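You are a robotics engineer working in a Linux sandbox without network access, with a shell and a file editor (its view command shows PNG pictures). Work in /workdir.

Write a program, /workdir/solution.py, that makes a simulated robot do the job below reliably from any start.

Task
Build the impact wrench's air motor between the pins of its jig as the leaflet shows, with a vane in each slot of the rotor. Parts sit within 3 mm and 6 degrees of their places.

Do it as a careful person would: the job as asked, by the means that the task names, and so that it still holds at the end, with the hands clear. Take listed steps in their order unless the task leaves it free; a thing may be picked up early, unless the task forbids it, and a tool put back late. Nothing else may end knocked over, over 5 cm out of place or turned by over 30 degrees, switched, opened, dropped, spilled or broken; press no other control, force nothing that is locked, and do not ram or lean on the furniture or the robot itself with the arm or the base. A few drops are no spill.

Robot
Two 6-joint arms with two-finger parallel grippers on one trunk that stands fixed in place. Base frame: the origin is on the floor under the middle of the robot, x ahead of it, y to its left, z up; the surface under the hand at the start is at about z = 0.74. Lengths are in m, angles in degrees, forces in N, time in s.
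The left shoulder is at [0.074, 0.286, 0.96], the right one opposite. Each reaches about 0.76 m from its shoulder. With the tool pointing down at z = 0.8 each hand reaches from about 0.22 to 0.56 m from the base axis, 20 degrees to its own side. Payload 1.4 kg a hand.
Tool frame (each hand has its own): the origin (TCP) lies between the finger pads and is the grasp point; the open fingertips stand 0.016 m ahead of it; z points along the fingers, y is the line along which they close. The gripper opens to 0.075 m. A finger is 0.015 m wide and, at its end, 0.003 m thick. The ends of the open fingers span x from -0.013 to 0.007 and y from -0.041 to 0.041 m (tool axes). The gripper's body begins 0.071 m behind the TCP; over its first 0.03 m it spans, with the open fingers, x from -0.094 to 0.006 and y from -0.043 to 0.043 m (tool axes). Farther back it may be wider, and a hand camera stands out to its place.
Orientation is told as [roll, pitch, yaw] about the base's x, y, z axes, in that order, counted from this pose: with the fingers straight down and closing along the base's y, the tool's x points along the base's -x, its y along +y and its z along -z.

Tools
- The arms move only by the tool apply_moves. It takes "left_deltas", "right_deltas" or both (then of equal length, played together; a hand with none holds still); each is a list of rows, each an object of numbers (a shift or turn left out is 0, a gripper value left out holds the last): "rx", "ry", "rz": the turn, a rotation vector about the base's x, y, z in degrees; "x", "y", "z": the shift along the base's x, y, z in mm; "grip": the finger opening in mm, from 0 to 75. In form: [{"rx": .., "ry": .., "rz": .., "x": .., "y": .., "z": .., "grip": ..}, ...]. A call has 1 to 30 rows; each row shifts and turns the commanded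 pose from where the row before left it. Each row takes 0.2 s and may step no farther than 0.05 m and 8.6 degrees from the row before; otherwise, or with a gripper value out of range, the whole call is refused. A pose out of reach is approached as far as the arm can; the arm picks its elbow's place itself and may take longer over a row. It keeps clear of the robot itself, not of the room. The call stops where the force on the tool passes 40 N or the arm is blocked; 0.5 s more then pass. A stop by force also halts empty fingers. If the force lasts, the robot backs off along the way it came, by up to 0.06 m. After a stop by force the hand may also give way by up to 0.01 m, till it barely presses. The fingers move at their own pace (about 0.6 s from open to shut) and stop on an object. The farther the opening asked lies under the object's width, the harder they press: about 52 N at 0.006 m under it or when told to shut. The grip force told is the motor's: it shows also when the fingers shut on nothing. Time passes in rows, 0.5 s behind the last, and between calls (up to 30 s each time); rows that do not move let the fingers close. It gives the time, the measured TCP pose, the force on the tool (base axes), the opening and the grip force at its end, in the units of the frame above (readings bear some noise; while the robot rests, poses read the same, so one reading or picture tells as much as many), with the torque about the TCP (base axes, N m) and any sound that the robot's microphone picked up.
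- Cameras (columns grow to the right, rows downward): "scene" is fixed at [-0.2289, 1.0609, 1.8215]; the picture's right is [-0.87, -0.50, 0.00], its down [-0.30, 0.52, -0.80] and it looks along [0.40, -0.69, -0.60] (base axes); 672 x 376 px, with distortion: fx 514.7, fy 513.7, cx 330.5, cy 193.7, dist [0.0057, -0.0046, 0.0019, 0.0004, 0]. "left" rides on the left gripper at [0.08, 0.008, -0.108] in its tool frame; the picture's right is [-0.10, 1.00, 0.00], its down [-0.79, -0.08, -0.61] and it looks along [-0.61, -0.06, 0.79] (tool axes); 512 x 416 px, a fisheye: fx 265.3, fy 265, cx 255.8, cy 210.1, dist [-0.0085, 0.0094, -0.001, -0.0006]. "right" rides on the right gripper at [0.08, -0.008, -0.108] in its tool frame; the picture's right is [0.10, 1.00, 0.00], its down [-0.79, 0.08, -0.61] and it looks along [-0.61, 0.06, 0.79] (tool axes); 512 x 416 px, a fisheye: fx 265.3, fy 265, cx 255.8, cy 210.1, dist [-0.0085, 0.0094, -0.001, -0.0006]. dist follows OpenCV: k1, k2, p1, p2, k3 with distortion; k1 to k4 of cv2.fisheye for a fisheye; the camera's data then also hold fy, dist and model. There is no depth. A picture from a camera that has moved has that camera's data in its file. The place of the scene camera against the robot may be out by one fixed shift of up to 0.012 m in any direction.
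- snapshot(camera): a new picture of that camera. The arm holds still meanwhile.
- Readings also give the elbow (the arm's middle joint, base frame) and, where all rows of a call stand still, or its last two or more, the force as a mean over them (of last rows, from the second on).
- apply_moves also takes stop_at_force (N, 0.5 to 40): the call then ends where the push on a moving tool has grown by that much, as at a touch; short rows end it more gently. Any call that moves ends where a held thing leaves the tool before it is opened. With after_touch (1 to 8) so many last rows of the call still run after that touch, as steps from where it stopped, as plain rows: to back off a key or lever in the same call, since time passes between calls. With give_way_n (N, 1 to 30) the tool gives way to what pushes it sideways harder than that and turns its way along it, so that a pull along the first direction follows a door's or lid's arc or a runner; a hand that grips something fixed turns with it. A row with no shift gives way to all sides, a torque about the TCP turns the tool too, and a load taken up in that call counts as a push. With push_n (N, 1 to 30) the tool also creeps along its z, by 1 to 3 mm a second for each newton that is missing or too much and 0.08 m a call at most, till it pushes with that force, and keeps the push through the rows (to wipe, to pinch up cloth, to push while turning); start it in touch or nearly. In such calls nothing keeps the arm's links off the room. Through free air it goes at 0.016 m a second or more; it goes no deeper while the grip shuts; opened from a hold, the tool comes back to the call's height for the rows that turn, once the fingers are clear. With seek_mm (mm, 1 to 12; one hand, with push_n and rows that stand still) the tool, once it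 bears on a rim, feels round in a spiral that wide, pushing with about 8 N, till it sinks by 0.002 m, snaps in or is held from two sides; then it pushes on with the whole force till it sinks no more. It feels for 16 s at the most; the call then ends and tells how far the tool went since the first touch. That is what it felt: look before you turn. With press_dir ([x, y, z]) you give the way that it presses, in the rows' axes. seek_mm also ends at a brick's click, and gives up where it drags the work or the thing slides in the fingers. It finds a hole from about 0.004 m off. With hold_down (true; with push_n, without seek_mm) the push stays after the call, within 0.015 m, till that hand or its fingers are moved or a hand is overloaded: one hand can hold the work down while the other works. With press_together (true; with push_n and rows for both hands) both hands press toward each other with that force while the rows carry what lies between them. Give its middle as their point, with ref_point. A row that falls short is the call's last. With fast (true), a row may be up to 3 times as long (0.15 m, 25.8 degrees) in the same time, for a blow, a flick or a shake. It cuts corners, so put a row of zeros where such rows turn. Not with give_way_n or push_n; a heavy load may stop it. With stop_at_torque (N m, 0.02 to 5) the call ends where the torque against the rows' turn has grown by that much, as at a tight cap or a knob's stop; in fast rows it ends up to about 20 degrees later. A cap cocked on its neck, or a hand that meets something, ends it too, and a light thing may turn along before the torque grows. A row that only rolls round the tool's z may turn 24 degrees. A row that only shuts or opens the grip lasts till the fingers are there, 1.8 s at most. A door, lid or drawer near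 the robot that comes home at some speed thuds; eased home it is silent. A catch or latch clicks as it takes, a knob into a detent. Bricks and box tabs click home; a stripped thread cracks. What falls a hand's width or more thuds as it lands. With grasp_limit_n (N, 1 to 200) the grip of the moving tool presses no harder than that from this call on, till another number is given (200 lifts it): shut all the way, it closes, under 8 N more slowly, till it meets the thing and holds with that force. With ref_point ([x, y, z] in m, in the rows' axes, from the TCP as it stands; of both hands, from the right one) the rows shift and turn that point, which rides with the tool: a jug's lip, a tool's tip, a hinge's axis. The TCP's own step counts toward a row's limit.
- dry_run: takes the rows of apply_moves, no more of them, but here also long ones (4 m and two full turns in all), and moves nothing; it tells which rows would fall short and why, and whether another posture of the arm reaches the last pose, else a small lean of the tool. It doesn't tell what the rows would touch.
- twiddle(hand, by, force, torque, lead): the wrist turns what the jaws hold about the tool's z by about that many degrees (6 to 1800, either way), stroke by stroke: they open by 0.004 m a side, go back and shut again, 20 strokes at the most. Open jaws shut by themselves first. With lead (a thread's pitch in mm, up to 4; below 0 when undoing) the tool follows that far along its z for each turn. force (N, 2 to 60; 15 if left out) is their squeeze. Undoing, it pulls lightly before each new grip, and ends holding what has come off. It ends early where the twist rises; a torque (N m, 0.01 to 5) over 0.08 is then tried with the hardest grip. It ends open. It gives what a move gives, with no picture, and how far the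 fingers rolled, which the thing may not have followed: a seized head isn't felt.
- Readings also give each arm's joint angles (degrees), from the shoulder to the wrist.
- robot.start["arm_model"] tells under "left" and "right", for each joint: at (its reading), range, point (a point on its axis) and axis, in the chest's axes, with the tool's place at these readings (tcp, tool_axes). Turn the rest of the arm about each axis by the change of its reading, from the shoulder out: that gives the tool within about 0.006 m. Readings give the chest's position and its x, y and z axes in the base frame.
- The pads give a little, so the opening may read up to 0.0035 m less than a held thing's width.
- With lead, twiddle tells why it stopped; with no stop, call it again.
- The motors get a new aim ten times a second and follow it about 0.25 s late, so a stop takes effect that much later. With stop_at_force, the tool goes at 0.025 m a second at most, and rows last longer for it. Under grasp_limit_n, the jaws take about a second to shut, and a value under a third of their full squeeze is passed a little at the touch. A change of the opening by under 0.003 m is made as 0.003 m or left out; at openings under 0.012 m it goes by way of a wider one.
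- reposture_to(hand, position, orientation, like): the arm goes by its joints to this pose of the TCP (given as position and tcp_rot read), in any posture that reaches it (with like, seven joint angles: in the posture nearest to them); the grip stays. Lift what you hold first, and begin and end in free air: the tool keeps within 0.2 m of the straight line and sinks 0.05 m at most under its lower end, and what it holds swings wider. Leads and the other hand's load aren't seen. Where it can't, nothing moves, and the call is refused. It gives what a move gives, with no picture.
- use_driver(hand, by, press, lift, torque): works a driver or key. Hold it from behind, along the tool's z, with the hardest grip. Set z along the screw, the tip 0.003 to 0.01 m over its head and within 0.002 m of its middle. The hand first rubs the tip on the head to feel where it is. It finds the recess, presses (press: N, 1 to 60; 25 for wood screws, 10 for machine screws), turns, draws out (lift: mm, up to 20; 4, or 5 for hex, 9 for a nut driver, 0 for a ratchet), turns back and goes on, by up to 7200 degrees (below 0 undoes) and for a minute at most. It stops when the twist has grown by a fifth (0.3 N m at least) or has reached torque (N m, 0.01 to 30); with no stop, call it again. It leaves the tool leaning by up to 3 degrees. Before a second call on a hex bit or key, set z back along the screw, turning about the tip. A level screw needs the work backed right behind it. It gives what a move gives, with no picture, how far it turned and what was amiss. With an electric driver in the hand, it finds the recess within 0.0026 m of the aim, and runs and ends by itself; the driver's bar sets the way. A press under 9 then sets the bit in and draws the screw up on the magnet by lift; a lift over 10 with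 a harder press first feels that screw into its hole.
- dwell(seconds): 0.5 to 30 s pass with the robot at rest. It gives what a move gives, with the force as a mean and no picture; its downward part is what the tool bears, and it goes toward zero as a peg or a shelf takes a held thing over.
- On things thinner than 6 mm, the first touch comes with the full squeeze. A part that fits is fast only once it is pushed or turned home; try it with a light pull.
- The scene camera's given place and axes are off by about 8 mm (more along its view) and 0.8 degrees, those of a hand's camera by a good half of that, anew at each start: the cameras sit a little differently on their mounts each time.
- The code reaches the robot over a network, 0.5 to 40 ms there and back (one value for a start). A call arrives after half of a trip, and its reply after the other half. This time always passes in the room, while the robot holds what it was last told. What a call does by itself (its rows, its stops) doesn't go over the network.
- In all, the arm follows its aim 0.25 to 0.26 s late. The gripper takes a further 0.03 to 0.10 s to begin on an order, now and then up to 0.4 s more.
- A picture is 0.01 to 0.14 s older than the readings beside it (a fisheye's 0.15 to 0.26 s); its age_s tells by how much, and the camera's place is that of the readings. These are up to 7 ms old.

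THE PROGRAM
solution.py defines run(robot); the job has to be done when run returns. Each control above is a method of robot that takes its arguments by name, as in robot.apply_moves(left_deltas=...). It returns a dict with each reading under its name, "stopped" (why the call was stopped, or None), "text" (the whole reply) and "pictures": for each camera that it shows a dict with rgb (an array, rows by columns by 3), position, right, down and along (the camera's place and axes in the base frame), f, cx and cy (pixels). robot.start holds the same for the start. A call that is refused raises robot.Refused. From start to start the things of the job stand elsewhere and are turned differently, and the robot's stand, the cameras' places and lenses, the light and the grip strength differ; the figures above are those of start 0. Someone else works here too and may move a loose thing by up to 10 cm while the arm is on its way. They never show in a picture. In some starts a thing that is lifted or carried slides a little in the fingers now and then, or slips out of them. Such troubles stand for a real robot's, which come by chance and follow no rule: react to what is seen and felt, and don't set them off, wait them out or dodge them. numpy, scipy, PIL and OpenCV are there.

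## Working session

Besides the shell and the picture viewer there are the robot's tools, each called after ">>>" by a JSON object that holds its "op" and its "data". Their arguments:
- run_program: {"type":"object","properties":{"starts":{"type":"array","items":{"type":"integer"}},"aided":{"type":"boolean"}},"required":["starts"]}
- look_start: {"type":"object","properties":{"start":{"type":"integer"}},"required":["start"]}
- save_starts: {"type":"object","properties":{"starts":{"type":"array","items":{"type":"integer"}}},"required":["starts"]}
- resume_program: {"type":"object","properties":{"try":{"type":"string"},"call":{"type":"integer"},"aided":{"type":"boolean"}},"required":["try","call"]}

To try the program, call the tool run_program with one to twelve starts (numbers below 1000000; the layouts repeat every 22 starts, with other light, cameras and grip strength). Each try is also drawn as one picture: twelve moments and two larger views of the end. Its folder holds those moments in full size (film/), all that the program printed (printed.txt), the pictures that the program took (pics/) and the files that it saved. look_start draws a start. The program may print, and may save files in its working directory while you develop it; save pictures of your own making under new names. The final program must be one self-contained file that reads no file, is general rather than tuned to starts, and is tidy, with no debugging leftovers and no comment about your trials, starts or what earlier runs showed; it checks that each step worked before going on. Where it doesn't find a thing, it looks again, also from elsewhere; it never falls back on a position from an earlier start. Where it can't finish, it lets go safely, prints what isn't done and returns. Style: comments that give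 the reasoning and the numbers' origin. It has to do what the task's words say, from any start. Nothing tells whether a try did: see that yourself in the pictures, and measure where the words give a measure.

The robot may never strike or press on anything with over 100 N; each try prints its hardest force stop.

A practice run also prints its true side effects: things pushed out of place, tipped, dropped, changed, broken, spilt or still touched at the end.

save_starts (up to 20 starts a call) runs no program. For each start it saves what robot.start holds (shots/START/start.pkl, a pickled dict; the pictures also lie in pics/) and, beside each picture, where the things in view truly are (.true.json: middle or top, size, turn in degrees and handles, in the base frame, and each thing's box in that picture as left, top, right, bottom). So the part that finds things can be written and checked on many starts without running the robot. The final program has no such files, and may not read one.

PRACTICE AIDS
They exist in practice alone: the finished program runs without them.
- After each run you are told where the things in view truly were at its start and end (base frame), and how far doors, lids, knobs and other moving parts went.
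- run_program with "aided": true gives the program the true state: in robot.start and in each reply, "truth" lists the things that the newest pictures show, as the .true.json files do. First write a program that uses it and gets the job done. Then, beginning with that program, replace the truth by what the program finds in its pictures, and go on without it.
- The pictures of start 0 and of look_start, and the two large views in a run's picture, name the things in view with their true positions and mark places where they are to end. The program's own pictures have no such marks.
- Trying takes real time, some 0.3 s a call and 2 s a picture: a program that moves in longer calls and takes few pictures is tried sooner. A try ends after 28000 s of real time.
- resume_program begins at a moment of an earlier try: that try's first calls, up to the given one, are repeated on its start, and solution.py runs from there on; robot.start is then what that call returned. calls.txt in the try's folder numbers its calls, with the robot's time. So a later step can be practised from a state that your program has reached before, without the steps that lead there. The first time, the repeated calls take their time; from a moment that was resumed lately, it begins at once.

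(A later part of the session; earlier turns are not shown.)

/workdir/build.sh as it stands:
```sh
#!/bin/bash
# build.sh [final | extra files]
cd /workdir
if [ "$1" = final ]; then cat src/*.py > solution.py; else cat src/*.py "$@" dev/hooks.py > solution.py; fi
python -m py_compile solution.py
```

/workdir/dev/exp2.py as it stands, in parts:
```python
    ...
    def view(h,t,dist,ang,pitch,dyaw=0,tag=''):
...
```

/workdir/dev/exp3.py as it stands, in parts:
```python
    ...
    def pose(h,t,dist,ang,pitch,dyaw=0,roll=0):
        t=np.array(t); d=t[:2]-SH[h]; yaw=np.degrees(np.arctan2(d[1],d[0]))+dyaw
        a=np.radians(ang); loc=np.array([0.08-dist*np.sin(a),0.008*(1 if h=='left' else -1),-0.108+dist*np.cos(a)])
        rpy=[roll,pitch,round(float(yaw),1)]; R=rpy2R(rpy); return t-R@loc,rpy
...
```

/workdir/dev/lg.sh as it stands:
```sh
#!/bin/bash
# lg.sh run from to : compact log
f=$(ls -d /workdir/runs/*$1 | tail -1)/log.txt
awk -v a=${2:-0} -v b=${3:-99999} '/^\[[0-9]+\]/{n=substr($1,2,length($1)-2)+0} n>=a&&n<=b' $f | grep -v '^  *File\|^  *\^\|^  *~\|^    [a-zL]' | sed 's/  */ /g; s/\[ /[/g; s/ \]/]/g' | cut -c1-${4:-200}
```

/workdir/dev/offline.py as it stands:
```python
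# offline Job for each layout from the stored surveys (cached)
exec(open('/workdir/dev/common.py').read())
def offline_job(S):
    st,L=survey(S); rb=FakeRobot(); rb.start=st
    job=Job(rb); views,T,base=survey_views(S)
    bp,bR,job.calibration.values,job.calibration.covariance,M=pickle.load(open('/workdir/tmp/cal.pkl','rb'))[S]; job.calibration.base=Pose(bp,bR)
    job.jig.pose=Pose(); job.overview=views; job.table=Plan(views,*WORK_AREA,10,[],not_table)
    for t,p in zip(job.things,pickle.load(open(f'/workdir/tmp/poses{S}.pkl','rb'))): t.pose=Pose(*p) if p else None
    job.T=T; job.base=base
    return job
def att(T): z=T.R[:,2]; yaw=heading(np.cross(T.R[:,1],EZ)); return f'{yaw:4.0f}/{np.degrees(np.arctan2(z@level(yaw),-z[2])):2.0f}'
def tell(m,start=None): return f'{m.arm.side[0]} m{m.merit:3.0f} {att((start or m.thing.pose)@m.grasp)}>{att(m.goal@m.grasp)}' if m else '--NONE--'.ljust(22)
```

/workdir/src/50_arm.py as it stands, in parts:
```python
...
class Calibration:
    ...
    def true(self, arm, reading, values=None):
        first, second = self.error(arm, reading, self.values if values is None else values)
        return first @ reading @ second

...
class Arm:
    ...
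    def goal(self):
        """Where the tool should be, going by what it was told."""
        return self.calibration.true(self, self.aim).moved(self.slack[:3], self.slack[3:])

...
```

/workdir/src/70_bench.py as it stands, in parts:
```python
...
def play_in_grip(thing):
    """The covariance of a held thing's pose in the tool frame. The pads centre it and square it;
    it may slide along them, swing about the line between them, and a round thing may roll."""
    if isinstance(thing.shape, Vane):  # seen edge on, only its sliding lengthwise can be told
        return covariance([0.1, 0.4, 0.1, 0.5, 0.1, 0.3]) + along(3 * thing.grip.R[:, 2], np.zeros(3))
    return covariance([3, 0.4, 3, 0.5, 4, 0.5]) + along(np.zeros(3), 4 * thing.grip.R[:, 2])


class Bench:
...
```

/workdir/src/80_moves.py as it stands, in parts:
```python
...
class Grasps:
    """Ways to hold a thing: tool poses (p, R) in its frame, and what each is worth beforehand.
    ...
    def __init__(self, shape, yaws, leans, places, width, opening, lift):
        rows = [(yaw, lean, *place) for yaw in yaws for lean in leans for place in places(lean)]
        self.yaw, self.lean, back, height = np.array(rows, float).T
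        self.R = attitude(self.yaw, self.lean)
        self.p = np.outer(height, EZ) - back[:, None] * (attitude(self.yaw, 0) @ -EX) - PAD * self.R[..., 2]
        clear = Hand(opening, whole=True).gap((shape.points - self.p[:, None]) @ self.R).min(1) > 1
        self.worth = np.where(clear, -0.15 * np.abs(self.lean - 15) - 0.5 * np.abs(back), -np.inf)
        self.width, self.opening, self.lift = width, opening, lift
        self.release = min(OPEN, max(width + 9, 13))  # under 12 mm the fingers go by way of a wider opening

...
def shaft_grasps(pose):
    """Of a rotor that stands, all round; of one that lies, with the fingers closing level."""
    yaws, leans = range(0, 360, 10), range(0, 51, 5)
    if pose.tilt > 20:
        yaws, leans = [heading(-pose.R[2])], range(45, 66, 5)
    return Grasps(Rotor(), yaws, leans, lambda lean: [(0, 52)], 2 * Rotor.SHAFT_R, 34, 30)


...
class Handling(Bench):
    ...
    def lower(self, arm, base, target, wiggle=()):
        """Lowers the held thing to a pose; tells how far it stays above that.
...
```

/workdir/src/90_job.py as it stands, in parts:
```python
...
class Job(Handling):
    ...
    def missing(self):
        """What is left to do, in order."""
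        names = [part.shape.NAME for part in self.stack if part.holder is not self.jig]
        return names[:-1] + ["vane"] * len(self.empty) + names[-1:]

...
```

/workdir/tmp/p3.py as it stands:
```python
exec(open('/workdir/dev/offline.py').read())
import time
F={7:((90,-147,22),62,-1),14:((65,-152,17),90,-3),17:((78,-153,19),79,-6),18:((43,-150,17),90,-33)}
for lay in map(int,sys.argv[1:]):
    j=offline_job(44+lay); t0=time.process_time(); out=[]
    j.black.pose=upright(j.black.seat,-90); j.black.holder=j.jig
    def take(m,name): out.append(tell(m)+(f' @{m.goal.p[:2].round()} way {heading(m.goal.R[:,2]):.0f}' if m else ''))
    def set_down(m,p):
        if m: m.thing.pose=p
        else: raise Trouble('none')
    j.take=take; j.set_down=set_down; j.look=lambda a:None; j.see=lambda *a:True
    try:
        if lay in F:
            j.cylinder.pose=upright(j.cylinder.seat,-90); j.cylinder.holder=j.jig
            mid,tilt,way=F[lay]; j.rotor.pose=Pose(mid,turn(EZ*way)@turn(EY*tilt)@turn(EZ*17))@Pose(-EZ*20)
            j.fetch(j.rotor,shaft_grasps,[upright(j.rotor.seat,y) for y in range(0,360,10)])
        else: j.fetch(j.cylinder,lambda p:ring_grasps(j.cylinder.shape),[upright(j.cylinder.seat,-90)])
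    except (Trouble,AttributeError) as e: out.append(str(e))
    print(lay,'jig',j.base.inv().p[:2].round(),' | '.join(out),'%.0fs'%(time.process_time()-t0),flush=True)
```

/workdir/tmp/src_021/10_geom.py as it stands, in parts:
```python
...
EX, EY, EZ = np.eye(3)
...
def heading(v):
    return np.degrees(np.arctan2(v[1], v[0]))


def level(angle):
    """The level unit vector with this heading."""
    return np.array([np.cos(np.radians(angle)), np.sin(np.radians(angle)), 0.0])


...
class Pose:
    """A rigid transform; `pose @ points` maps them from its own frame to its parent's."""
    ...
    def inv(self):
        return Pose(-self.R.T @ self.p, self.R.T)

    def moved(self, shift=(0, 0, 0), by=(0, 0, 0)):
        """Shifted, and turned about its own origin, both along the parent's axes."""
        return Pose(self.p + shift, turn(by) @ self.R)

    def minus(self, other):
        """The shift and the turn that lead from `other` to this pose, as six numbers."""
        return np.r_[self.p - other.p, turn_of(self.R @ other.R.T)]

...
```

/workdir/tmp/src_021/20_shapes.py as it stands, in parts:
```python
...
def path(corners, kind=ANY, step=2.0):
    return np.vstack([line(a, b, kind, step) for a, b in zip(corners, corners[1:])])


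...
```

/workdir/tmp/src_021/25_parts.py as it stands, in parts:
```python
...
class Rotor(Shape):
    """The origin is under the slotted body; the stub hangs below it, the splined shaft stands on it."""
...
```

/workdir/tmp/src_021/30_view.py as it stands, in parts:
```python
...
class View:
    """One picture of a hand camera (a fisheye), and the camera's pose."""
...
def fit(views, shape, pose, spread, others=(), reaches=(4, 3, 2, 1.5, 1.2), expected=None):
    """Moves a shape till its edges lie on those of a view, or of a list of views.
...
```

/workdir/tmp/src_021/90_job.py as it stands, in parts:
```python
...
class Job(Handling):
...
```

```bash
cd /workdir && python - <<'E'
def sub(p,a,b):
    s=open(p).read(); assert s.count(a)==1,(p,a,s.count(a)); open(p,'w').write(s.replace(a,b))
sub('src/80_moves.py','''-0.15 * np.abs(self.lean - 15) - 0.5 * np.abs(back), -np.inf)''','''-0.15 * np.abs(self.lean - 15) - 0.5 * np.abs(back), -np.inf)''')
sub('src/80_moves.py','''        yaws, leans = [heading(-pose.R[2])], range(45, 66, 5)
    return Grasps(Rotor(), yaws, leans, lambda lean: [(0, 52)], 2 * Rotor.SHAFT_R, 34, 30)
''','''        yaws, leans = [heading(-pose.R[2])], range(40, 66, 5)
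    grasps = Grasps(Rotor(), yaws, leans, lambda lean: [(0, 52)], 2 * Rotor.SHAFT_R, 34, 30)
    grasps.worth -= np.maximum(grasps.lean - 45, 0)  # leaning farther, the camera gets too low to see into the cylinder
    return grasps
''')
E
cat > dev/hooks.py <<'E'

# ---- development hooks (not part of the final program)
import pickle, time, traceback, builtins, os, glob
np.set_printoptions(precision=1,suppress=True,linewidth=170)
_log=open('log.txt','w'); _n=[0]; _t0=time.process_time(); _calls=[0]
def L(*a):
    builtins.print(f'[{_calls[0]}]',*a,file=_log,flush=True)
_print=print
def print(*a): L('PRINT',*a); _print(_calls[0],*a)
_names={'black end plate':'black','motor cylinder':'cyl','slotted rotor':'rotor','bronze end plate':'bronze','fibre vane':'vane','vane rack':'rack'}
TRUTH={}
class Spy:
    def __init__(s,r): s.r=r; s.start=r.start; s.Refused=r.Refused; s.truth=None
    def __getattr__(s,n):
        f=getattr(s.r,n)
        def g(**k):
            _calls[0]+=1; o=f(**k)
            if o.get('stopped') or 'sound' in o.get('text','').lower() or 'hear' in o.get('text','').lower(): L('STOP/SOUND',n,o.get('stopped'),[l for l in o['text'].split('\n') if 'sound' in l.lower() or 'hear' in l.lower()])
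            if n=='snapshot':
                s.pic=o['pictures'][k['camera']]; s.picn=_calls[0]; t=o.get('truth')
                if t: TRUTH[s.picn]=[(_names[x['name']],*np.round(1000*np.array(x['centre'])).astype(int).tolist(),int(x['yaw']),int(x['tilt'])) for x in (t['things'] if isinstance(t,dict) else t) if x['name'] in _names]
            return o
        return g
VIEWS={}
def P(p): return f'{p.p} y{p.yaw:.1f} t{p.tilt:.1f}' if p else 'None'
_look=Bench.look
def look(self,arm):
    v=_look(self,arm)
    v.n=self.robot.picn; VIEWS[v.n]=state(self,arm,v.tool); v.rec=VIEWS[v.n]
    L('look',arm.side,'A' if v.anchored else '-','tool',v.tool.p,'corr',v.tool.minus(self.calibration.true(arm,arm.reading)),'lag',arm.reading.minus(arm.aim)[:3],'open %.1f'%arm.opening,'F',arm.force,('held '+P(v.tool@arm.held.grip)) if arm.held else '')
    return v
def things_of(b): return [(type(t.shape).__name__,(t.pose.p,t.pose.R) if t.pose else None,(t.grip.p,t.grip.R) if t.grip else None) for t in b.things]
def state(b,arm,tool):
    return dict(pic=b.robot.pic,side=arm.side,tool=(tool.p,tool.R),mount=(arm.mount.p,arm.mount.R),opening=arm.opening,things=things_of(b))
Bench.look=look
def seeing(name):
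    f=getattr(Bench,name)
    def see(self,view,thing,*a,**k):
        before=thing.pose; ok=f(self,view,thing,*a,**k)
        if thing is self.jig or name=='see' and thing.holder is self.jig: return ok
        if thing.holder is self.rack:
            if not ok: L('  see vane False')
            return ok
        L(' ',name,thing.shape.NAME,ok,'%.2f/%d'%(_last[0].score,_last[0].count),P(thing.pose if ok else _last[0].pose),'moved',thing.pose.minus(before) if before and ok else '')
        if hasattr(view,'rec'): view.rec['things']=things_of(self)
        return ok
    setattr(Bench,name,see)
seeing('see'); seeing('see_seated')
_last=[None]; _locate=locate
def locate(*a,**k):
    _last[0]=_locate(*a,**k); return _last[0]
_find=Bench.find
def find(self,thing,*a):
    ok=_find(self,thing,*a); L('find',thing.shape.NAME,ok,P(thing.pose) if ok else '','cpu %.0f'%(time.process_time()-_t0))
    if thing is self.leaflet or not ok:
        for k,v in enumerate(self.overview): VIEWS[10000*self.surveys+k]=dict(pic=v.pic,side='',tool=(v.tool.p,v.tool.R),mount=((v.tool.inv()@v.pose).p,(v.tool.inv()@v.pose).R),opening=75,things=things_of(self))
    return ok
Bench.find=find
_vi=View.__init__
def vi(self,pic): _vi(self,pic); self.pic=pic
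View.__init__=vi
_mg=Bench.measure_grip
def mg(self,view,thing,others):
    before=thing.grip; _mg(self,view,thing,others)
    f=fit(view,thing.shape,thing.grip,play_in_grip(thing),others,(1.2,)); L('  grip %.2f/%d'%(f.score,f.count),thing.grip.minus(before))
Bench.measure_grip=mg
_sf=shows_filled
def shows_filled(view,pose,known):
    r=_sf(view,pose,known); L('  slot %.0f'%pose.yaw,r); return r
_plan=Handling.plan
def plan(self,thing,*a,**k):
    t=time.process_time(); m=_plan(self,thing,*a,**k)
    def att(T): z=T.R[:,2]; yaw=heading(np.cross(T.R[:,1],EZ)); return f'yaw {yaw:.0f} lean {np.degrees(np.arctan2(z@level(yaw),-z[2])):.0f}'
    if m: L('plan',thing.shape.NAME,m.arm.side,'merit %.0f'%m.merit,'pick',att(thing.pose@m.grasp),'set',att(m.goal@m.grasp),'goal',P(m.goal),'%.1fs'%(time.process_time()-t))
    else: L('plan',thing.shape.NAME,'none %.1fs'%(time.process_time()-t))
    return m
Handling.plan=plan
def traced(cls,name):
    f=getattr(cls,name)
    def g(self,*a,**k):
        L('>>',name,*[P(x) if isinstance(x,Pose) else x for x in a if isinstance(x,(Pose,int,float))])
        try: r=f(self,*a,**k)
        except Trouble as e: L('<< TROUBLE',name,e); raise
        if isinstance(r,float): L('<<',name,'%.1f'%r)
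        return r
    setattr(cls,name,g)
for _m in ('align','lower','let_go','close_on','set_down','enter','seat'): traced(Handling,_m)
_miss=Handling.miss
def miss(self,*a):
    m=_miss(self,*a); L('  miss',m); return m
Handling.miss=miss
# checkpoints: tmp/resume.txt names one to go on from
class _Pk(pickle.Pickler):
    def persistent_id(s,o):
        if isinstance(o,type) and globals().get(o.__name__) is o and o.__module__==Pose.__module__: return o.__name__
        if isinstance(o,Spy): return '@robot'
        if isinstance(o,View): return '@view'
class _Un(pickle.Unpickler):
    def persistent_load(s,i): return s.robot if i=='@robot' else None if i=='@view' else globals()[i]
_step=Job.step
def step(self):
    with open(f'ck{_calls[0]}.pkl','wb') as f: _Pk(f).dump(self.__dict__)
    L('STEP',self.missing()[:1],len(self.missing()),'doubt' if self.in_doubt else ''); _step(self)
Job.step=step
_ji=Job.__init__
def ji(self,robot):
    if robot.start['time_s']>0.5:
        f=open('/workdir/tmp/resume.txt').read().strip(); u=_Un(open(f,'rb')); u.robot=robot; self.__dict__.update(u.load()); _calls[0]=int(os.path.basename(f)[2:-4])
    else: _ji(self,robot)
Job.__init__=ji
_run=run
def run(robot):
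    try: _run(Spy(robot))
    except BaseException:
        L(traceback.format_exc()); _print(traceback.format_exc()[-600:])
    finally:
        L('cpu %.0f'%(time.process_time()-_t0)); pickle.dump(VIEWS,open('views.pkl','wb')); pickle.dump(TRUTH,open('truth.pkl','wb'))
E
(python tmp/p3.py 7 14 10 & python tmp/p3.py 17 18; wait); ./build.sh; df -h /workdir | tail -1; du -sh runs/021_start0
```

```text
7 jig [557.  -4.] r m104   -1/33>  74/ 5 @[-138.  -27.] way 74 | l m 46   74/-40> -17/50 @[0. 0.] way 0 1s
17 jig [499.  44.] r m 96   -6/31>  69/20 @[-127.   43.] way 69 | l m 40   69/-40> -17/50 @[0. 0.] way 0 2s
14 jig [556.   6.] r m 95   -3/25>  87/25 @[-131.  -28.] way 87 | l m 40   87/-40> -17/50 @[0. 0.] way 0 1s
18 jig [496.   6.] r m102  -33/20>  57/20 @[-173.  137.] way 57 | l m 46   57/-40> -17/50 @[0. 0.] way 0 2s
10 jig [489. -47.] l m118 -118/15>  17/15 @[-142.  248.] way 77 | r m 58   47/25>  66/25 @[0. 0.] way 0 7s
/dev/vda        252G  3.5G   78G   5% /
129M	runs/021_start0
```

>>> {"op": "run_program", "data": {"starts": [117,124,120,101,102,103,104,108], "aided": true}}

```text
start 117: the program ran to its end; ended at 659 s after 377 calls; force stops 0; side effects: none; picture: runs/022_start117/film.png
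truly, at the start (base frame, m): black end plate middle [0.434, 0.062, 0.746], turned 62.0 degrees; motor cylinder middle [0.385, -0.106, 0.76], turned 159.0 degrees; slotted rotor middle [0.642, -0.141, 0.767], turned -37.0 degrees; bronze end plate middle [0.592, 0.179, 0.746], turned 27.0 degrees; fibre vane middle [0.453, -0.105, 0.764], turned -90.0 degrees; fibre vane middle [0.498, -0.105, 0.764], turned -90.0 degrees; fibre vane middle [0.453, -0.14, 0.764], turned -90.0 degrees; fibre vane middle [0.498, -0.14, 0.764], turned -90.0 degrees; fibre vane middle [0.453, -0.175, 0.764], turned -90.0 degrees; fibre vane middle [0.498, -0.175, 0.764], turned -90.0 degrees; chisel grease pot middle [0.396, -0.337, 0.76], turned -90.0 degrees; vane rack middle [0.516, -0.14, 0.749], turned -90.0 degrees; care kit tray middle [0.231, -0.432, 0.752], turned -90.0 degrees; spare motor brush middle [0.471, -0.377, 0.754], turned -90.0 degrees; red pot lid middle [0.398, -0.427, 0.745], turned 90.0 degrees; spare motor brush middle [0.471, -0.437, 0.754], turned -90.0 degrees
truly, at the end (base frame, m): black end plate middle [0.551, 0.006, 0.762], turned 91.0 degrees; motor cylinder middle [0.551, 0.005, 0.788], turned -90.0 degrees; slotted rotor middle [0.423, 0.002, 0.758], turned -18.0 degrees; bronze end plate middle [0.592, 0.179, 0.746], turned 27.0 degrees; fibre vane middle [0.453, -0.105, 0.764], turned -90.0 degrees; fibre vane middle [0.498, -0.105, 0.764], turned -90.0 degrees; fibre vane middle [0.453, -0.14, 0.764], turned -90.0 degrees; fibre vane middle [0.498, -0.14, 0.764], turned -90.0 degrees; fibre vane middle [0.453, -0.175, 0.764], turned -90.0 degrees; fibre vane middle [0.498, -0.175, 0.764], turned -90.0 degrees; care kit tray middle [0.231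, -0.432, 0.752], turned -90.0 degrees; chisel grease pot middle [0.396, -0.337, 0.76], turned -90.0 degrees; small oil bottle middle [0.396, -0.507, 0.783], turned -90.0 degrees; red pot lid middle [0.398, -0.427, 0.745], turned 90.0 degrees; steel planet gear middle [0.416, 0.406, 0.746], turned -90.0 degrees; steel planet gear middle [0.416, 0.354, 0.746], turned -90.0 degrees
170 the left arm fell short; looking again
173 the left arm fell short; looking again
256 the rotor is not where it was; looking again
319 no hand can bring the rotor to its place; looking again
374 the rotor is not where it was; looking again
377 not done: rotor, vane, vane, vane, vane, vane, vane, bronze end plate

start 124: the program ran to its end; ended at 783 s after 491 calls; force stops 0; side effects: none; picture: runs/022_start124/film.png
truly, at the start (base frame, m): black end plate middle [0.432, 0.063, 0.746], turned -136.0 degrees; motor cylinder middle [0.44, 0.189, 0.76], turned 153.0 degrees; slotted rotor middle [0.622, -0.148, 0.758], turned 87.0 degrees; bronze end plate middle [0.595, 0.113, 0.746], turned -62.0 degrees; fibre vane middle [0.418, -0.088, 0.764], turned -92.0 degrees; fibre vane middle [0.463, -0.09, 0.764], turned -92.0 degrees; fibre vane middle [0.417, -0.123, 0.764], turned -92.0 degrees; fibre vane middle [0.462, -0.125, 0.764], turned -92.0 degrees; fibre vane middle [0.415, -0.158, 0.764], turned -92.0 degrees; fibre vane middle [0.46, -0.16, 0.764], turned -92.0 degrees; chisel grease pot middle [0.396, -0.337, 0.76], turned -90.0 degrees; vane rack middle [0.48, -0.126, 0.749], turned -92.0 degrees; care kit tray middle [0.231, -0.432, 0.752], turned -90.0 degrees; spare motor brush middle [0.471, -0.377, 0.754], turned -90.0 degrees;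 red pot lid middle [0.398, -0.428, 0.745], turned 90.0 degrees; spare motor brush middle [0.471, -0.437, 0.754], turned -90.0 degrees
truly, at the end (base frame, m): black end plate middle [0.551, 0.005, 0.762], turned -90.0 degrees; motor cylinder middle [0.465, 0.177, 0.76], turned 159.0 degrees; slotted rotor middle [0.622, -0.148, 0.758], turned 87.0 degrees; bronze end plate middle [0.595, 0.113, 0.746], turned -62.0 degrees; fibre vane middle [0.418, -0.088, 0.764], turned -92.0 degrees; fibre vane middle [0.463, -0.09, 0.764], turned -92.0 degrees; fibre vane middle [0.417, -0.123, 0.764], turned -92.0 degrees; fibre vane middle [0.462, -0.125, 0.764], turned -92.0 degrees; fibre vane middle [0.415, -0.158, 0.764], turned -92.0 degrees; fibre vane middle [0.46, -0.16, 0.764], turned -92.0 degrees; care kit tray middle [0.231, -0.432, 0.752], turned -90.0 degrees; small oil bottle middle [0.396, -0.507, 0.783], turned -90.0 degrees; chisel grease pot middle [0.396, -0.337, 0.76], turned -90.0 degrees; red pot lid middle [0.398, -0.428, 0.745], turned 90.0 degrees; steel planet gear middle [0.416, 0.406, 0.746], turned -90.0 degrees; steel planet gear middle [0.416, 0.354, 0.746], turned -90.0 degrees
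108 the left arm fell short; looking again
150 the leaflet is not to be found; looking again
261 the left arm fell short; looking again
446 the hand doesn't bring the cylinder to its place; looking again
488 the leaflet is not to be found; looking again
491 not done: cylinder, rotor, vane, vane, vane, vane, vane, vane, bronze end plate

start 120: the program ran to its end; ended at 735 s after 549 calls; force stops 0; side effects: none; picture: runs/022_start120/film.png
truly, at the start (base frame, m): black end plate middle [0.452, 0.106, 0.746], turned -25.0 degrees; motor cylinder middle [0.428, 0.211, 0.76], turned 117.0 degrees; slotted rotor middle [0.524, -0.21, 0.783], turned -100.0 degrees; bronze end plate middle [0.542, 0.159, 0.746], turned -121.0 degrees; fibre vane middle [0.42, -0.157, 0.764], turned -100.0 degrees; fibre vane middle [0.465, -0.164, 0.764], turned -100.0 degrees; fibre vane middle [0.414, -0.191, 0.764], turned -100.0 degrees; fibre vane middle [0.459, -0.199, 0.764], turned -100.0 degrees; fibre vane middle [0.409, -0.226, 0.764], turned -100.0 degrees; fibre vane middle [0.453, -0.233, 0.764], turned -100.0 degrees; chisel grease pot middle [0.346, -0.387, 0.76], turned -90.0 degrees; vane rack middle [0.477, -0.202, 0.749], turned -100.0 degrees; spare motor brush middle [0.421, -0.427, 0.754], turned -90.0 degrees; red pot lid middle [0.348, -0.478, 0.745], turned 90.0 degrees; care kit tray middle [0.181, -0.482, 0.752], turned -90.0 degrees; spare motor brush middle [0.421, -0.487, 0.754], turned -90.0 degrees
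truly, at the end (base frame, m): black end plate middle [0.501, -0.045, 0.762], turned -91.0 degrees; motor cylinder middle [0.501, -0.045, 0.788], turned -90.0 degrees; slotted rotor middle [0.501, -0.045, 0.793], turned -151.0 degrees; bronze end plate middle [0.501, -0.045, 0.814], turned -89.0 degrees; chisel grease pot middle [0.346, -0.387, 0.76], turned -90.0 degrees; care kit tray middle [0.181, -0.482, 0.752], turned -90.0 degrees; red pot lid middle [0.348, -0.478, 0.745], turned 90.0 degrees; small oil bottle middle [0.346, -0.557, 0.783], turned -90.0 degrees; spare motor brush middle [0.421, -0.427, 0.754], turned -90.0 degrees; spare motor brush middle [0.421, -0.487, 0.754], turned -90.0 degrees; black planet carrier middle [0.546, 0.362, 0.773], turned -90.0 degrees; vane rack middle [0.475, -0.202, 0.749], turned -100.0 degrees; motor pinion middle [0.546, 0.298, 0.772], turned -90.0 degrees; shaft rack middle [0.546, 0.37, 0.753], turned -90.0 degrees
549 the air motor is built

start 101: the program ran to its end; ended at 727 s after 536 calls; force stops 0; side effects: none; picture: runs/022_start101/film.png
truly, at the start (base frame, m): black end plate middle [0.51, 0.163, 0.746], turned 101.0 degrees; motor cylinder middle [0.52, 0.072, 0.76], turned -102.0 degrees; slotted rotor middle [0.62, -0.204, 0.783], turned -83.0 degrees; bronze end plate middle [0.651, 0.165, 0.746], turned -69.0 degrees; fibre vane middle [0.506, -0.182, 0.764], turned -83.0 degrees; fibre vane middle [0.551, -0.176, 0.764], turned -83.0 degrees; fibre vane middle [0.51, -0.216, 0.764], turned -83.0 degrees; fibre vane middle [0.555, -0.211, 0.764], turned -83.0 degrees; fibre vane middle [0.514, -0.251, 0.764], turned -83.0 degrees; fibre vane middle [0.559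, -0.246, 0.764], turned -83.0 degrees; chisel grease pot middle [0.446, -0.387, 0.76], turned -90.0 degrees; care kit tray middle [0.281, -0.482, 0.752], turned -90.0 degrees; red pot lid middle [0.448, -0.478, 0.745], turned 90.0 degrees; spare motor brush middle [0.521, -0.427, 0.754], turned -90.0 degrees; vane rack middle [0.573, -0.209, 0.749], turned -83.0 degrees; spare motor brush middle [0.521, -0.487, 0.754], turned -90.0 degrees
truly, at the end (base frame, m): black end plate middle [0.601, -0.045, 0.762], turned 89.0 degrees; motor cylinder middle [0.601, -0.045, 0.788], turned -91.0 degrees; slotted rotor middle [0.601, -0.045, 0.793], turned -150.0 degrees; bronze end plate middle [0.601, -0.045, 0.814], turned -89.0 degrees; care kit tray middle [0.281, -0.482, 0.752], turned -90.0 degrees; chisel grease pot middle [0.446, -0.387, 0.76], turned -90.0 degrees; red pot lid middle [0.448, -0.478, 0.745], turned 90.0 degrees; steel planet gear middle [0.466, 0.408, 0.746], turned -90.0 degrees; steel planet gear middle [0.466, 0.356, 0.746], turned -90.0 degrees; small oil bottle middle [0.446, -0.557, 0.783], turned -90.0 degrees; steel planet gear middle [0.466, 0.304, 0.746], turned -90.0 degrees; spare motor brush middle [0.521, -0.427, 0.754], turned -90.0 degrees; spare motor brush middle [0.521, -0.487, 0.754], turned -90.0 degrees; bronze planet gear middle [0.521, 0.403, 0.745], turned -90.0 degrees; small ball bearing middle [0.521, 0.355, 0.744], turned -90.0 degrees; knurled nut middle [0.576, 0.39, 0.749], turned 90.0 degrees
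536 the air motor is built

start 102: the program ran to its end; ended at 645 s after 389 calls; force stops 0; side effects: none; picture: runs/022_start102/film.png
truly, at the start (base frame, m): black end plate middle [0.432, 0.063, 0.746], turned -136.0 degrees; motor cylinder middle [0.44, 0.189, 0.76], turned 153.0 degrees; slotted rotor middle [0.622, -0.148, 0.758], turned 87.0 degrees; bronze end plate middle [0.595, 0.113, 0.746], turned -62.0 degrees; fibre vane middle [0.418, -0.088, 0.764], turned -92.0 degrees; fibre vane middle [0.463, -0.09, 0.764], turned -92.0 degrees; fibre vane middle [0.417, -0.123, 0.764], turned -92.0 degrees; fibre vane middle [0.462, -0.125, 0.764], turned -92.0 degrees; fibre vane middle [0.415, -0.158, 0.764], turned -92.0 degrees; fibre vane middle [0.46, -0.16, 0.764], turned -92.0 degrees; chisel grease pot middle [0.396, -0.337, 0.76], turned -90.0 degrees; steel planet gear middle [0.416, 0.406, 0.746], turned -90.0 degrees; steel planet gear middle [0.416, 0.458, 0.746], turned -90.0 degrees; steel planet gear middle [0.416, 0.354, 0.746], turned -90.0 degrees; steel planet gear middle [0.416, 0.51, 0.746], turned -90.0 degrees; vane rack middle [0.48, -0.126, 0.749], turned -92.0 degrees
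truly, at the end (base frame, m): black end plate middle [0.551, 0.005, 0.762], turned -90.0 degrees; motor cylinder middle [0.55, -0.002, 0.788], turned -93.0 degrees; slotted rotor middle [0.622, -0.148, 0.758], turned 87.0 degrees; bronze end plate middle [0.595, 0.113, 0.746], turned -62.0 degrees; fibre vane middle [0.418, -0.088, 0.764], turned -92.0 degrees; fibre vane middle [0.463, -0.09, 0.764], turned -92.0 degrees; fibre vane middle [0.417, -0.123, 0.764], turned -92.0 degrees; fibre vane middle [0.462, -0.125, 0.764], turned -92.0 degrees; fibre vane middle [0.415, -0.158, 0.764], turned -92.0 degrees; fibre vane middle [0.46, -0.16, 0.764], turned -92.0 degrees; care kit tray middle [0.231, -0.432, 0.752], turned -90.0 degrees; small oil bottle middle [0.396, -0.507, 0.783], turned -90.0 degrees; chisel grease pot middle [0.396, -0.337, 0.76], turned -90.0 degrees; red pot lid middle [0.398, -0.428, 0.745], turned 90.0 degrees; steel planet gear middle [0.416, 0.406, 0.746], turned -90.0 degrees; steel planet gear middle [0.416, 0.354, 0.746], turned -90.0 degrees
128 the hand doesn't bring the cylinder to its place; looking again
170 the leaflet is not to be found; looking again
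284 the cylinder is not to be seen at its place; looking again
350 the cylinder is not where it was; looking again
386 the leaflet is not to be found; looking again
389 not done: cylinder, rotor, vane, vane, vane, vane, vane, vane, bronze end plate

start 103: the program ran to its end; ended at 1312 s after 785 calls; force stops 0; side effects: none; picture: runs/022_start103/film.png
truly, at the start (base frame, m): black end plate middle [0.414, 0.136, 0.746], turned -109.0 degrees; motor cylinder middle [0.537, 0.15, 0.76], turned 120.0 degrees; slotted rotor middle [0.508, -0.125, 0.783], turned -79.0 degrees; bronze end plate middle [0.401, 0.016, 0.746], turned 14.0 degrees; fibre vane middle [0.392, -0.112, 0.764], turned -79.0 degrees; fibre vane middle [0.436, -0.103, 0.764], turned -79.0 degrees; fibre vane middle [0.399, -0.146, 0.764], turned -79.0 degrees; fibre vane middle [0.443, -0.137, 0.764], turned -79.0 degrees; fibre vane middle [0.406, -0.181, 0.764], turned -79.0 degrees; fibre vane middle [0.45, -0.172, 0.764], turned -79.0 degrees; vane rack middle [0.461, -0.134, 0.749], turned -79.0 degrees; chisel grease pot middle [0.346, -0.337, 0.76], turned -90.0 degrees; spare motor brush middle [0.421, -0.377, 0.754], turned -90.0 degrees; care kit tray middle [0.181, -0.432, 0.752], turned -90.0 degrees; red pot lid middle [0.348, -0.427, 0.745], turned 90.0 degrees; steel planet gear middle [0.366, 0.354, 0.746], turned -90.0 degrees
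truly, at the end (base frame, m): black end plate middle [0.501, 0.006, 0.762], turned -90.0 degrees; motor cylinder middle [0.501, 0.005, 0.788], turned -90.0 degrees; slotted rotor middle [0.501, 0.005, 0.804], turned -92.0 degrees; bronze end plate middle [0.401, 0.016, 0.746], turned 14.0 degrees; fibre vane middle [0.392, -0.112, 0.764], turned -79.0 degrees; fibre vane middle [0.436, -0.103, 0.764], turned -79.0 degrees; fibre vane middle [0.399, -0.147, 0.764], turned -79.0 degrees; fibre vane middle [0.443, -0.138, 0.764], turned -79.0 degrees; fibre vane middle [0.354, -0.193, 0.76], turned -79.0 degrees; fibre vane middle [0.341, -0.153, 0.76], turned -79.0 degrees; care kit tray middle [0.181, -0.432, 0.752], turned -90.0 degrees; steel planet gear middle [0.366, 0.406, 0.746], turned -90.0 degrees; chisel grease pot middle [0.346, -0.337, 0.76], turned -90.0 degrees; steel planet gear middle [0.366, 0.458, 0.746], turned -90.0 degrees; steel planet gear middle [0.366, 0.354, 0.746], turned -90.0 degrees; red pot lid middle [0.348, -0.427, 0.745], turned 90.0 degrees
31 the black end plate is not where it was; looking again
66 the leaflet is not to be found; looking again
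316 the right arm fell short; looking again
420 the right arm fell short; looking again
464 the leaflet is not to be found; looking again
522 the rotor is not to be seen at its place; looking again
525 the right arm fell short; looking again
598 the rotor is not to be found; looking again
633 the leaflet is not to be found; looking again
709 the rotor is not to be found; looking again
782 the rotor is not to be found; looking again
785 not done: rotor, vane, vane, vane, vane, vane, vane, bronze end plate

start 104: the program ran to its end; ended at 867 s after 650 calls; force stops 0; side effects: none; picture: runs/022_start104/film.png
truly, at the start (base frame, m): black end plate middle [0.372, 0.136, 0.746], turned 120.0 degrees; motor cylinder middle [0.47, 0.339, 0.76], turned 137.0 degrees; slotted rotor middle [0.46, -0.115, 0.783], turned -95.0 degrees; bronze end plate middle [0.47, 0.222, 0.746], turned -31.0 degrees; fibre vane middle [0.353, -0.071, 0.764], turned -95.0 degrees; fibre vane middle [0.397, -0.075, 0.764], turned -95.0 degrees; fibre vane middle [0.35, -0.106, 0.764], turned -95.0 degrees; fibre vane middle [0.395, -0.11, 0.764], turned -95.0 degrees; fibre vane middle [0.347, -0.141, 0.764], turned -95.0 degrees; fibre vane middle [0.392, -0.145, 0.764], turned -95.0 degrees; chisel grease pot middle [0.346, -0.287, 0.76], turned -90.0 degrees; vane rack middle [0.413, -0.111, 0.749], turned -95.0 degrees; spare motor brush middle [0.421, -0.327, 0.754], turned -90.0 degrees; red pot lid middle [0.348, -0.378, 0.745], turned 90.0 degrees; spare motor brush middle [0.421, -0.387, 0.754], turned -90.0 degrees; care kit tray middle [0.181, -0.382, 0.752], turned -90.0 degrees
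truly, at the end (base frame, m): black end plate middle [0.501, 0.055, 0.762], turned 91.0 degrees; motor cylinder middle [0.501, 0.055, 0.788], turned -90.0 degrees; slotted rotor middle [0.501, 0.055, 0.793], turned 89.0 degrees; bronze end plate middle [0.501, 0.055, 0.814], turned -90.0 degrees; small oil bottle middle [0.346, -0.457, 0.783], turned -90.0 degrees; red pot lid middle [0.348, -0.378, 0.745], turned 90.0 degrees; care kit tray middle [0.181, -0.382, 0.752], turned -90.0 degrees; chisel grease pot middle [0.346, -0.287, 0.76], turned -90.0 degrees; spare motor brush middle [0.421, -0.387, 0.754], turned -90.0 degrees; spare motor brush middle [0.421, -0.327, 0.754], turned -90.0 degrees; steel planet gear middle [0.366, 0.56, 0.746], turned -90.0 degrees; bronze planet gear middle [0.421, 0.555, 0.745], turned -90.0 degrees; bronze planet gear middle [0.421, 0.607, 0.745], turned -90.0 degrees; motor pinion middle [0.546, 0.398, 0.772], turned -90.0 degrees; black planet carrier middle [0.546, 0.462, 0.773], turned -90.0 degrees; shaft rack middle [0.546, 0.47, 0.753], turned -90.0 degrees
650 the air motor is built

start 108: the program ran to its end; ended at 716 s after 533 calls; force stops 0; side effects: none; picture: runs/022_start108/film.png
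truly, at the start (base frame, m): black end plate middle [0.48, 0.155, 0.746], turned -97.0 degrees; motor cylinder middle [0.415, 0.032, 0.76], turned -165.0 degrees; slotted rotor middle [0.59, -0.088, 0.783], turned -81.0 degrees; bronze end plate middle [0.536, 0.315, 0.746], turned 126.0 degrees; fibre vane middle [0.475, -0.071, 0.764], turned -81.0 degrees; fibre vane middle [0.519, -0.064, 0.764], turned -81.0 degrees; fibre vane middle [0.48, -0.106, 0.764], turned -81.0 degrees; fibre vane middle [0.525, -0.098, 0.764], turned -81.0 degrees; fibre vane middle [0.486, -0.14, 0.764], turned -81.0 degrees; fibre vane middle [0.53, -0.133, 0.764], turned -81.0 degrees; chisel grease pot middle [0.396, -0.287, 0.76], turned -90.0 degrees; care kit tray middle [0.231, -0.382, 0.752], turned -90.0 degrees; red pot lid middle [0.398, -0.377, 0.745], turned 90.0 degrees; spare motor brush middle [0.471, -0.327, 0.754], turned -90.0 degrees; vane rack middle [0.542, -0.096, 0.749], turned -81.0 degrees; spare motor brush middle [0.471, -0.387, 0.754], turned -90.0 degrees
truly, at the end (base frame, m): black end plate middle [0.551, 0.056, 0.762], turned -90.0 degrees; motor cylinder middle [0.551, 0.055, 0.788], turned -90.0 degrees; slotted rotor middle [0.551, 0.055, 0.793], turned 149.0 degrees; bronze end plate middle [0.551, 0.055, 0.814], turned 90.0 degrees; care kit tray middle [0.231, -0.382, 0.752], turned -90.0 degrees; small oil bottle middle [0.396, -0.457, 0.783], turned -90.0 degrees; red pot lid middle [0.398, -0.377, 0.745], turned 90.0 degrees; steel planet gear middle [0.416, 0.404, 0.746], turned -90.0 degrees; chisel grease pot middle [0.396, -0.287, 0.76], turned -90.0 degrees; steel planet gear middle [0.416, 0.456, 0.746], turned -90.0 degrees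; steel planet gear middle [0.416, 0.508, 0.746], turned -90.0 degrees; spare motor brush middle [0.471, -0.387, 0.754], turned -90.0 degrees; spare motor brush middle [0.471, -0.327, 0.754], turned -90.0 degrees; small ball bearing middle [0.471, 0.455, 0.744], turned -90.0 degrees; steel planet gear middle [0.416, 0.56, 0.746], turned -90.0 degrees; bronze planet gear middle [0.471, 0.503, 0.745], turned -90.0 degrees
533 the air motor is built
```

```bash
cd /workdir; cat > dev/l.sh <<'E'
#!/bin/bash
# l.sh run from to : terser log
/workdir/dev/lg.sh $1 $2 $3 | sed 's/corr.*lag/lag/; s/ F \[[^]]*\]//; s/moved.*//; s/ look right/ R/; s/ look left/ L/; s/tool //; s/ t0\.[0-9]//g' | cut -c1-${4:-130}
E
chmod +x dev/l.sh; echo 124; dev/l.sh 022_start124 66 112; echo 102; dev/l.sh 022_start102 70 132
```

```text
124
[66] grip 0.56/133 [0.2 -0. -0.3 -0.1 -0. 0.1]
[66] L A [-2.1 2.1 34.9] lag [-1.3 2.9 -1.3] open 53.0 held [0.4 -0.4 16.4] y89.8
[66] miss [-0.4 -0.4 0.4 -0.1 -0.3 -0.2]
[66] << lower 0.4
[66] >> let_go
[70] L A [0.7 -0.2 70.1] lag [0.4 -0.3 -1.1] open 63.1 
[70] see_seated black end plate True 0.78/142 [0.4 -0.4 16.] y89.6 
[70] STEP ['cylinder'] 9 
[70] plan cylinder left merit 46 pick yaw -88 lean 40 set yaw 30 lean 40 goal [0. 0. 28.] y-90.0 0.1s
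[70] >> close_on
[74] L A [-115.3 195.4 72.6] lag [-0.9 2.6 -0.9] open 75.0 
[74] see cylinder True 0.78/274 [-114.1 187.7 3.3] y154.2 t1.5 
[77] L A [-113.5 194.2 50.] lag [-0.2 2.2 0.4] open 75.0 
[77] see cylinder True 0.77/266 [-114. 187.4 2.9] y154.1 t1.6 
[80] L A [-114.6 191.5 35.6] lag [0. 0.1 -0.4] open 75.0 
[80] see cylinder True 0.71/262 [-113.8 186.3 1.] y155.8 t1.3 
[85] grip 0.72/230 [-0.8 -0.1 -0.8 0.4 0.2 0.5]
[85] L A [-13.6 -1.3 127.9] lag [-7.9 4. -1.4] open 53.6 held [-9.1 1.7 94.4] y-90.9 t1.7
[85] >> enter [0. 0. 84.5] y-90.0
[85] >> align [0. 0. 87.5] y-90.0
[88] grip 0.70/229 [0.1 -0. -0.1 0.3 -0. 0.3]
[88] L A [-4.8 -5.4 119.6] lag [-8.4 2.2 -2.8] open 53.6 held [0.8 -2.6 86.3] y-90.1
[88] miss [2.6 0.8 -1.2 0.4 -0. -0.1]
[91] grip 0.72/230 [0. -0. -0.1 0.1 -0. 0.1]
[91] L A [-7.9 0.6 118.8] lag [-9.4 4. -3.9] open 53.6 held [-2.8 3.4 85.5] y-90.0
[91] miss [-3.4 -2.8 -2. -0.3 -0.2 -0.]
[94] grip 0.70/230 [0. 0. 0. -0.2 0.1 -0.2]
[94] L A [-2.1 -6.5 124.2] lag [-7.8 3.1 -1.3] open 53.6 held [3.5 -3.8 90.9] y-89.7
[94] miss [3.8 3.5 3.4 0.5 -0.4 0.3]
[97] grip 0.71/230 [0. -0. -0. 0.1 -0. 0.2]
[97] L A [-6.8 -1.1 121.9] lag [-9.3 3.3 -1.7] open 53.6 held [-1.7 1.7 88.5] y-90.4
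[97] miss [-1.7 -1.7 1. -0.3 -0.1 -0.4]
[100] grip 0.72/232 [-0.3 -0. 1.9 1.9 -3.1 2.1]
[100] L A [-5. -1.5 119.6] lag [-8.5 3.8 -3.6] open 53.6 held [1.5 2.1 85.] y-92.6 t3.3
[100] miss [-2.1 1.5 -2.5 2.8 1.6 -2.6]
[103] grip 0.71/234 [0. -0. -0.1 0.4 -0.1 0.5]
[103] L A [-19. 6.5 124.6] lag [-21.7 13.2 0.9] open 53.6 held [-14.9 8.7 89.6] y-89.8 t1.1
[103] miss [-8.7 -14.9 2.1 -0.7 -0.9 0.2]
[103] << TROUBLE align the hand doesn't bring the cylinder to its place
[103] << TROUBLE enter the hand doesn't bring the cylinder to its place
[107] grip 0.73/234 [-0. 0. 0.1 -0.1 0.1 -0.1]
[107] L A [-23.5 6.5 135.5] lag [-19.3 11.4 5.1] open 53.6 held [-19.2 9.4 100.5] y-89.7
[107] >> enter [0. 0. 84.5] y-90.0
[107] >> align [0. 0. 87.5] y-90.0
[108] << TROUBLE align the left arm fell short
[108] << TROUBLE enter the left arm fell short
[108] PRINT the left arm fell short; looking again
[108] STEP ['cylinder'] 9 doubt
[110] >> set_down [-168. 208. 0.6] y155.8 t1.3
102
[71] L A [-113.5 193. 49.1] lag [0.1 0.1 1.1] open 75.0 
[71] see cylinder True 0.58/264 [-114.5 186.9 1.8] y156.6 t3.2 
[74] L A [-117.1 192.2 36.5] lag [-0.1 -0.6 1.1] open 75.0 
[74] see cylinder True 0.63/261 [-115.7 187.8 2.3] y155.4 t1.7 
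[77] L A [-117.5 193.3 38.1] lag [-1. 0.3 0.3] open 75.0 
[77] see cylinder True 0.64/263 [-115.8 187. 3.] y155.1 t1.6 
[82] grip 0.69/229 [-0.4 -0.2 0.1 -0.6 -0.2 -0.8]
[82] L A [-16.9 -3.8 130.8] lag [-10.2 3.9 -0.] open 53.6 held [-10.5 0. 96.] y-89.5
[82] >> enter [0. 0. 84.5] y-90.0
[82] >> align [0. 0. 87.5] y-90.0
[85] grip 0.68/229 [0.1 -0.1 -0.1 0.3 0.1 0.3]
[85] L A [-6. -2.5 120.2] lag [-9.3 3.5 -1.7] open 53.6 held [1.1 1. 85.5] y-90.2
[85] miss [-1. 1.1 -2. 0.6 -0. -0.2]
[88] grip 0.70/229 [-0. 0. 0. -0.1 -0. -0.1]
[88] L A [-9.9 -0.6 121.3] lag [-12.8 6.7 -2.2] open 53.6 held [-3.6 2.9 86.5] y-89.8
[88] miss [-2.9 -3.6 -1. -0.6 -0.2 0.2]
[91] grip 0.68/230 [0.1 -0. -0.2 0.3 0. 0.3]
[91] L A [-12.1 0.5 123.7] lag [-14.7 8. -0.1] open 53.6 held [-5.7 3.7 88.9] y-90.4
[91] miss [-3.7 -5.7 1.4 -0.4 -0.5 -0.4]
[94] grip 0.68/229 [-0. 0. 0.1 -0.2 -0. -0.3]
[94] L A [-7.5 -3.2 124.8] lag [-14.8 8. 0.7] open 53.6 held [-0.7 0. 90.1] y-89.3
[94] miss [-0. -0.7 2.6 0.2 -0.8 0.7]
[97] grip 0.68/229 [0. -0. -0. 0. 0. 0.]
[97] L A [-12.5 0.9 121.] lag [-17.6 10.4 -1.2] open 53.6 held [-6.2 4.5 86.2] y-89.7
[97] miss [-4.5 -6.2 -1.3 -0.7 -0.1 0.3]
[100] grip 0.69/230 [0. -0. -0.1 0. -0. 0.]
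[100] L A [-10.5 -0.5 123.7] lag [-16.9 10.1 0.9] open 53.6 held [-3.9 2.9 89.] y-90.1
[100] miss [-2.9 -3.9 1.5 -0.1 -0.3 -0.1]
[100] << TROUBLE align the hand doesn't bring the cylinder to its place
[100] << TROUBLE enter the hand doesn't bring the cylinder to its place
[103] grip 0.70/229 [-0. 0.1 0.1 -0.2 -0.1 -0.2]
[103] L A [-24.1 3.7 131.1] lag [-15.3 8.3 0.9] open 53.6 held [-17.7 6.9 96.3] y-89.6
[103] >> enter [0. 0. 84.5] y-90.0
[103] >> align [0. 0. 87.5] y-90.0
[106] grip 0.70/230 [0.1 -0. -0.1 0.2 0.3 0.2]
[106] L A [-9.3 0.5 122.] lag [-19.1 11.8 1.2] open 53.6 held [-3. 3.6 87.2] y-90.1 t1.0
[106] miss [-3.6 -3. -0.3 -0.6 -0.7 -0.1]
[107] << TROUBLE align the left arm fell short
[107] << TROUBLE enter the left arm fell short
[110] grip 0.69/230 [0. -0. -0. 0. 0. 0.1]
[110] L A [-13.1 -5.7 130.2] lag [-6.4 1.8 -0.8] open 53.6 held [-6.6 -2.3 95.4] y-90.5
[110] >> enter [0. 0. 84.5] y-90.0
[110] >> align [0. 0. 87.5] y-90.0
[113] grip 0.69/230 [-0.1 -0. 0.1 -0. -0.1 0.]
[113] L A [-9. 3.7 121.3] lag [-7.6 4.8 -0.8] open 53.6 held [-2.1 7.8 86.7] y-89.6
[113] miss [-7.8 -2.1 -0.8 0.4 0.7 0.4]
[116] grip 0.68/230 [0. 0. -0. -0.1 0. -0.2]
[116] L A [-8.9 -1.4 126.4] lag [-11.4 8.5 2.8] open 53.6 held [-2.3 1.7 91.7] y-89.0
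[116] miss [-1.7 -2.3 4.2 0.2 -0.9 1.]
[119] grip 0.67/230 [0.2 -0. -0.2 0.3 0.1 0.4]
[119] L A [-11. 0.4 123.] lag [-13.3 9.9 2.2] open 53.6 held [-4.8 3.5 88.3] y-90.3
[119] miss [-3.5 -4.8 0.8 -0.4 -0.6 -0.3]
[122] grip 0.68/230 [-0. 0. 0.1 -0.1 -0. -0.1]
[122] L A [-11.6 0. 125.4] lag [-15.8 11.4 4.8] open 53.6 held [-5.1 3.4 90.7] y-89.7
[122] miss [-3.4 -5.1 3.2 -0.2 -0.4 0.3]
[125] grip 0.68/230 [-0. 0. 0. -0. 0. -0.]
[125] L A [-11.3 0.2 123.1] lag [-16.3 11.9 3.5] open 53.6 held [-4.8 3.6 88.4] y-89.8
[125] miss [-3.6 -4.8 0.9 -0.1 -0.3 0.2]
[128] grip 0.69/230 [-0. -0. -0. 0. 0. 0.1]
[128] L A [-12.1 0.2 122.] lag [-17.8 12.5 2.9] open 53.6 held [-5.8 3.5 87.3] y-89.7
[128] miss [-3.5 -5.8 -0.2 -0.3 -0.4 0.3]
[128] << TROUBLE align the hand doesn't bring the cylinder to its place
[128] << TROUBLE enter the hand doesn't bring the cylinder to its place
[128] PRINT the hand doesn't bring the cylinder to its place; looking again
[128] STEP ['cylinder'] 9 doubt
[130] >> set_down [-168. 210. 0.8] y155.1 t1.6
```

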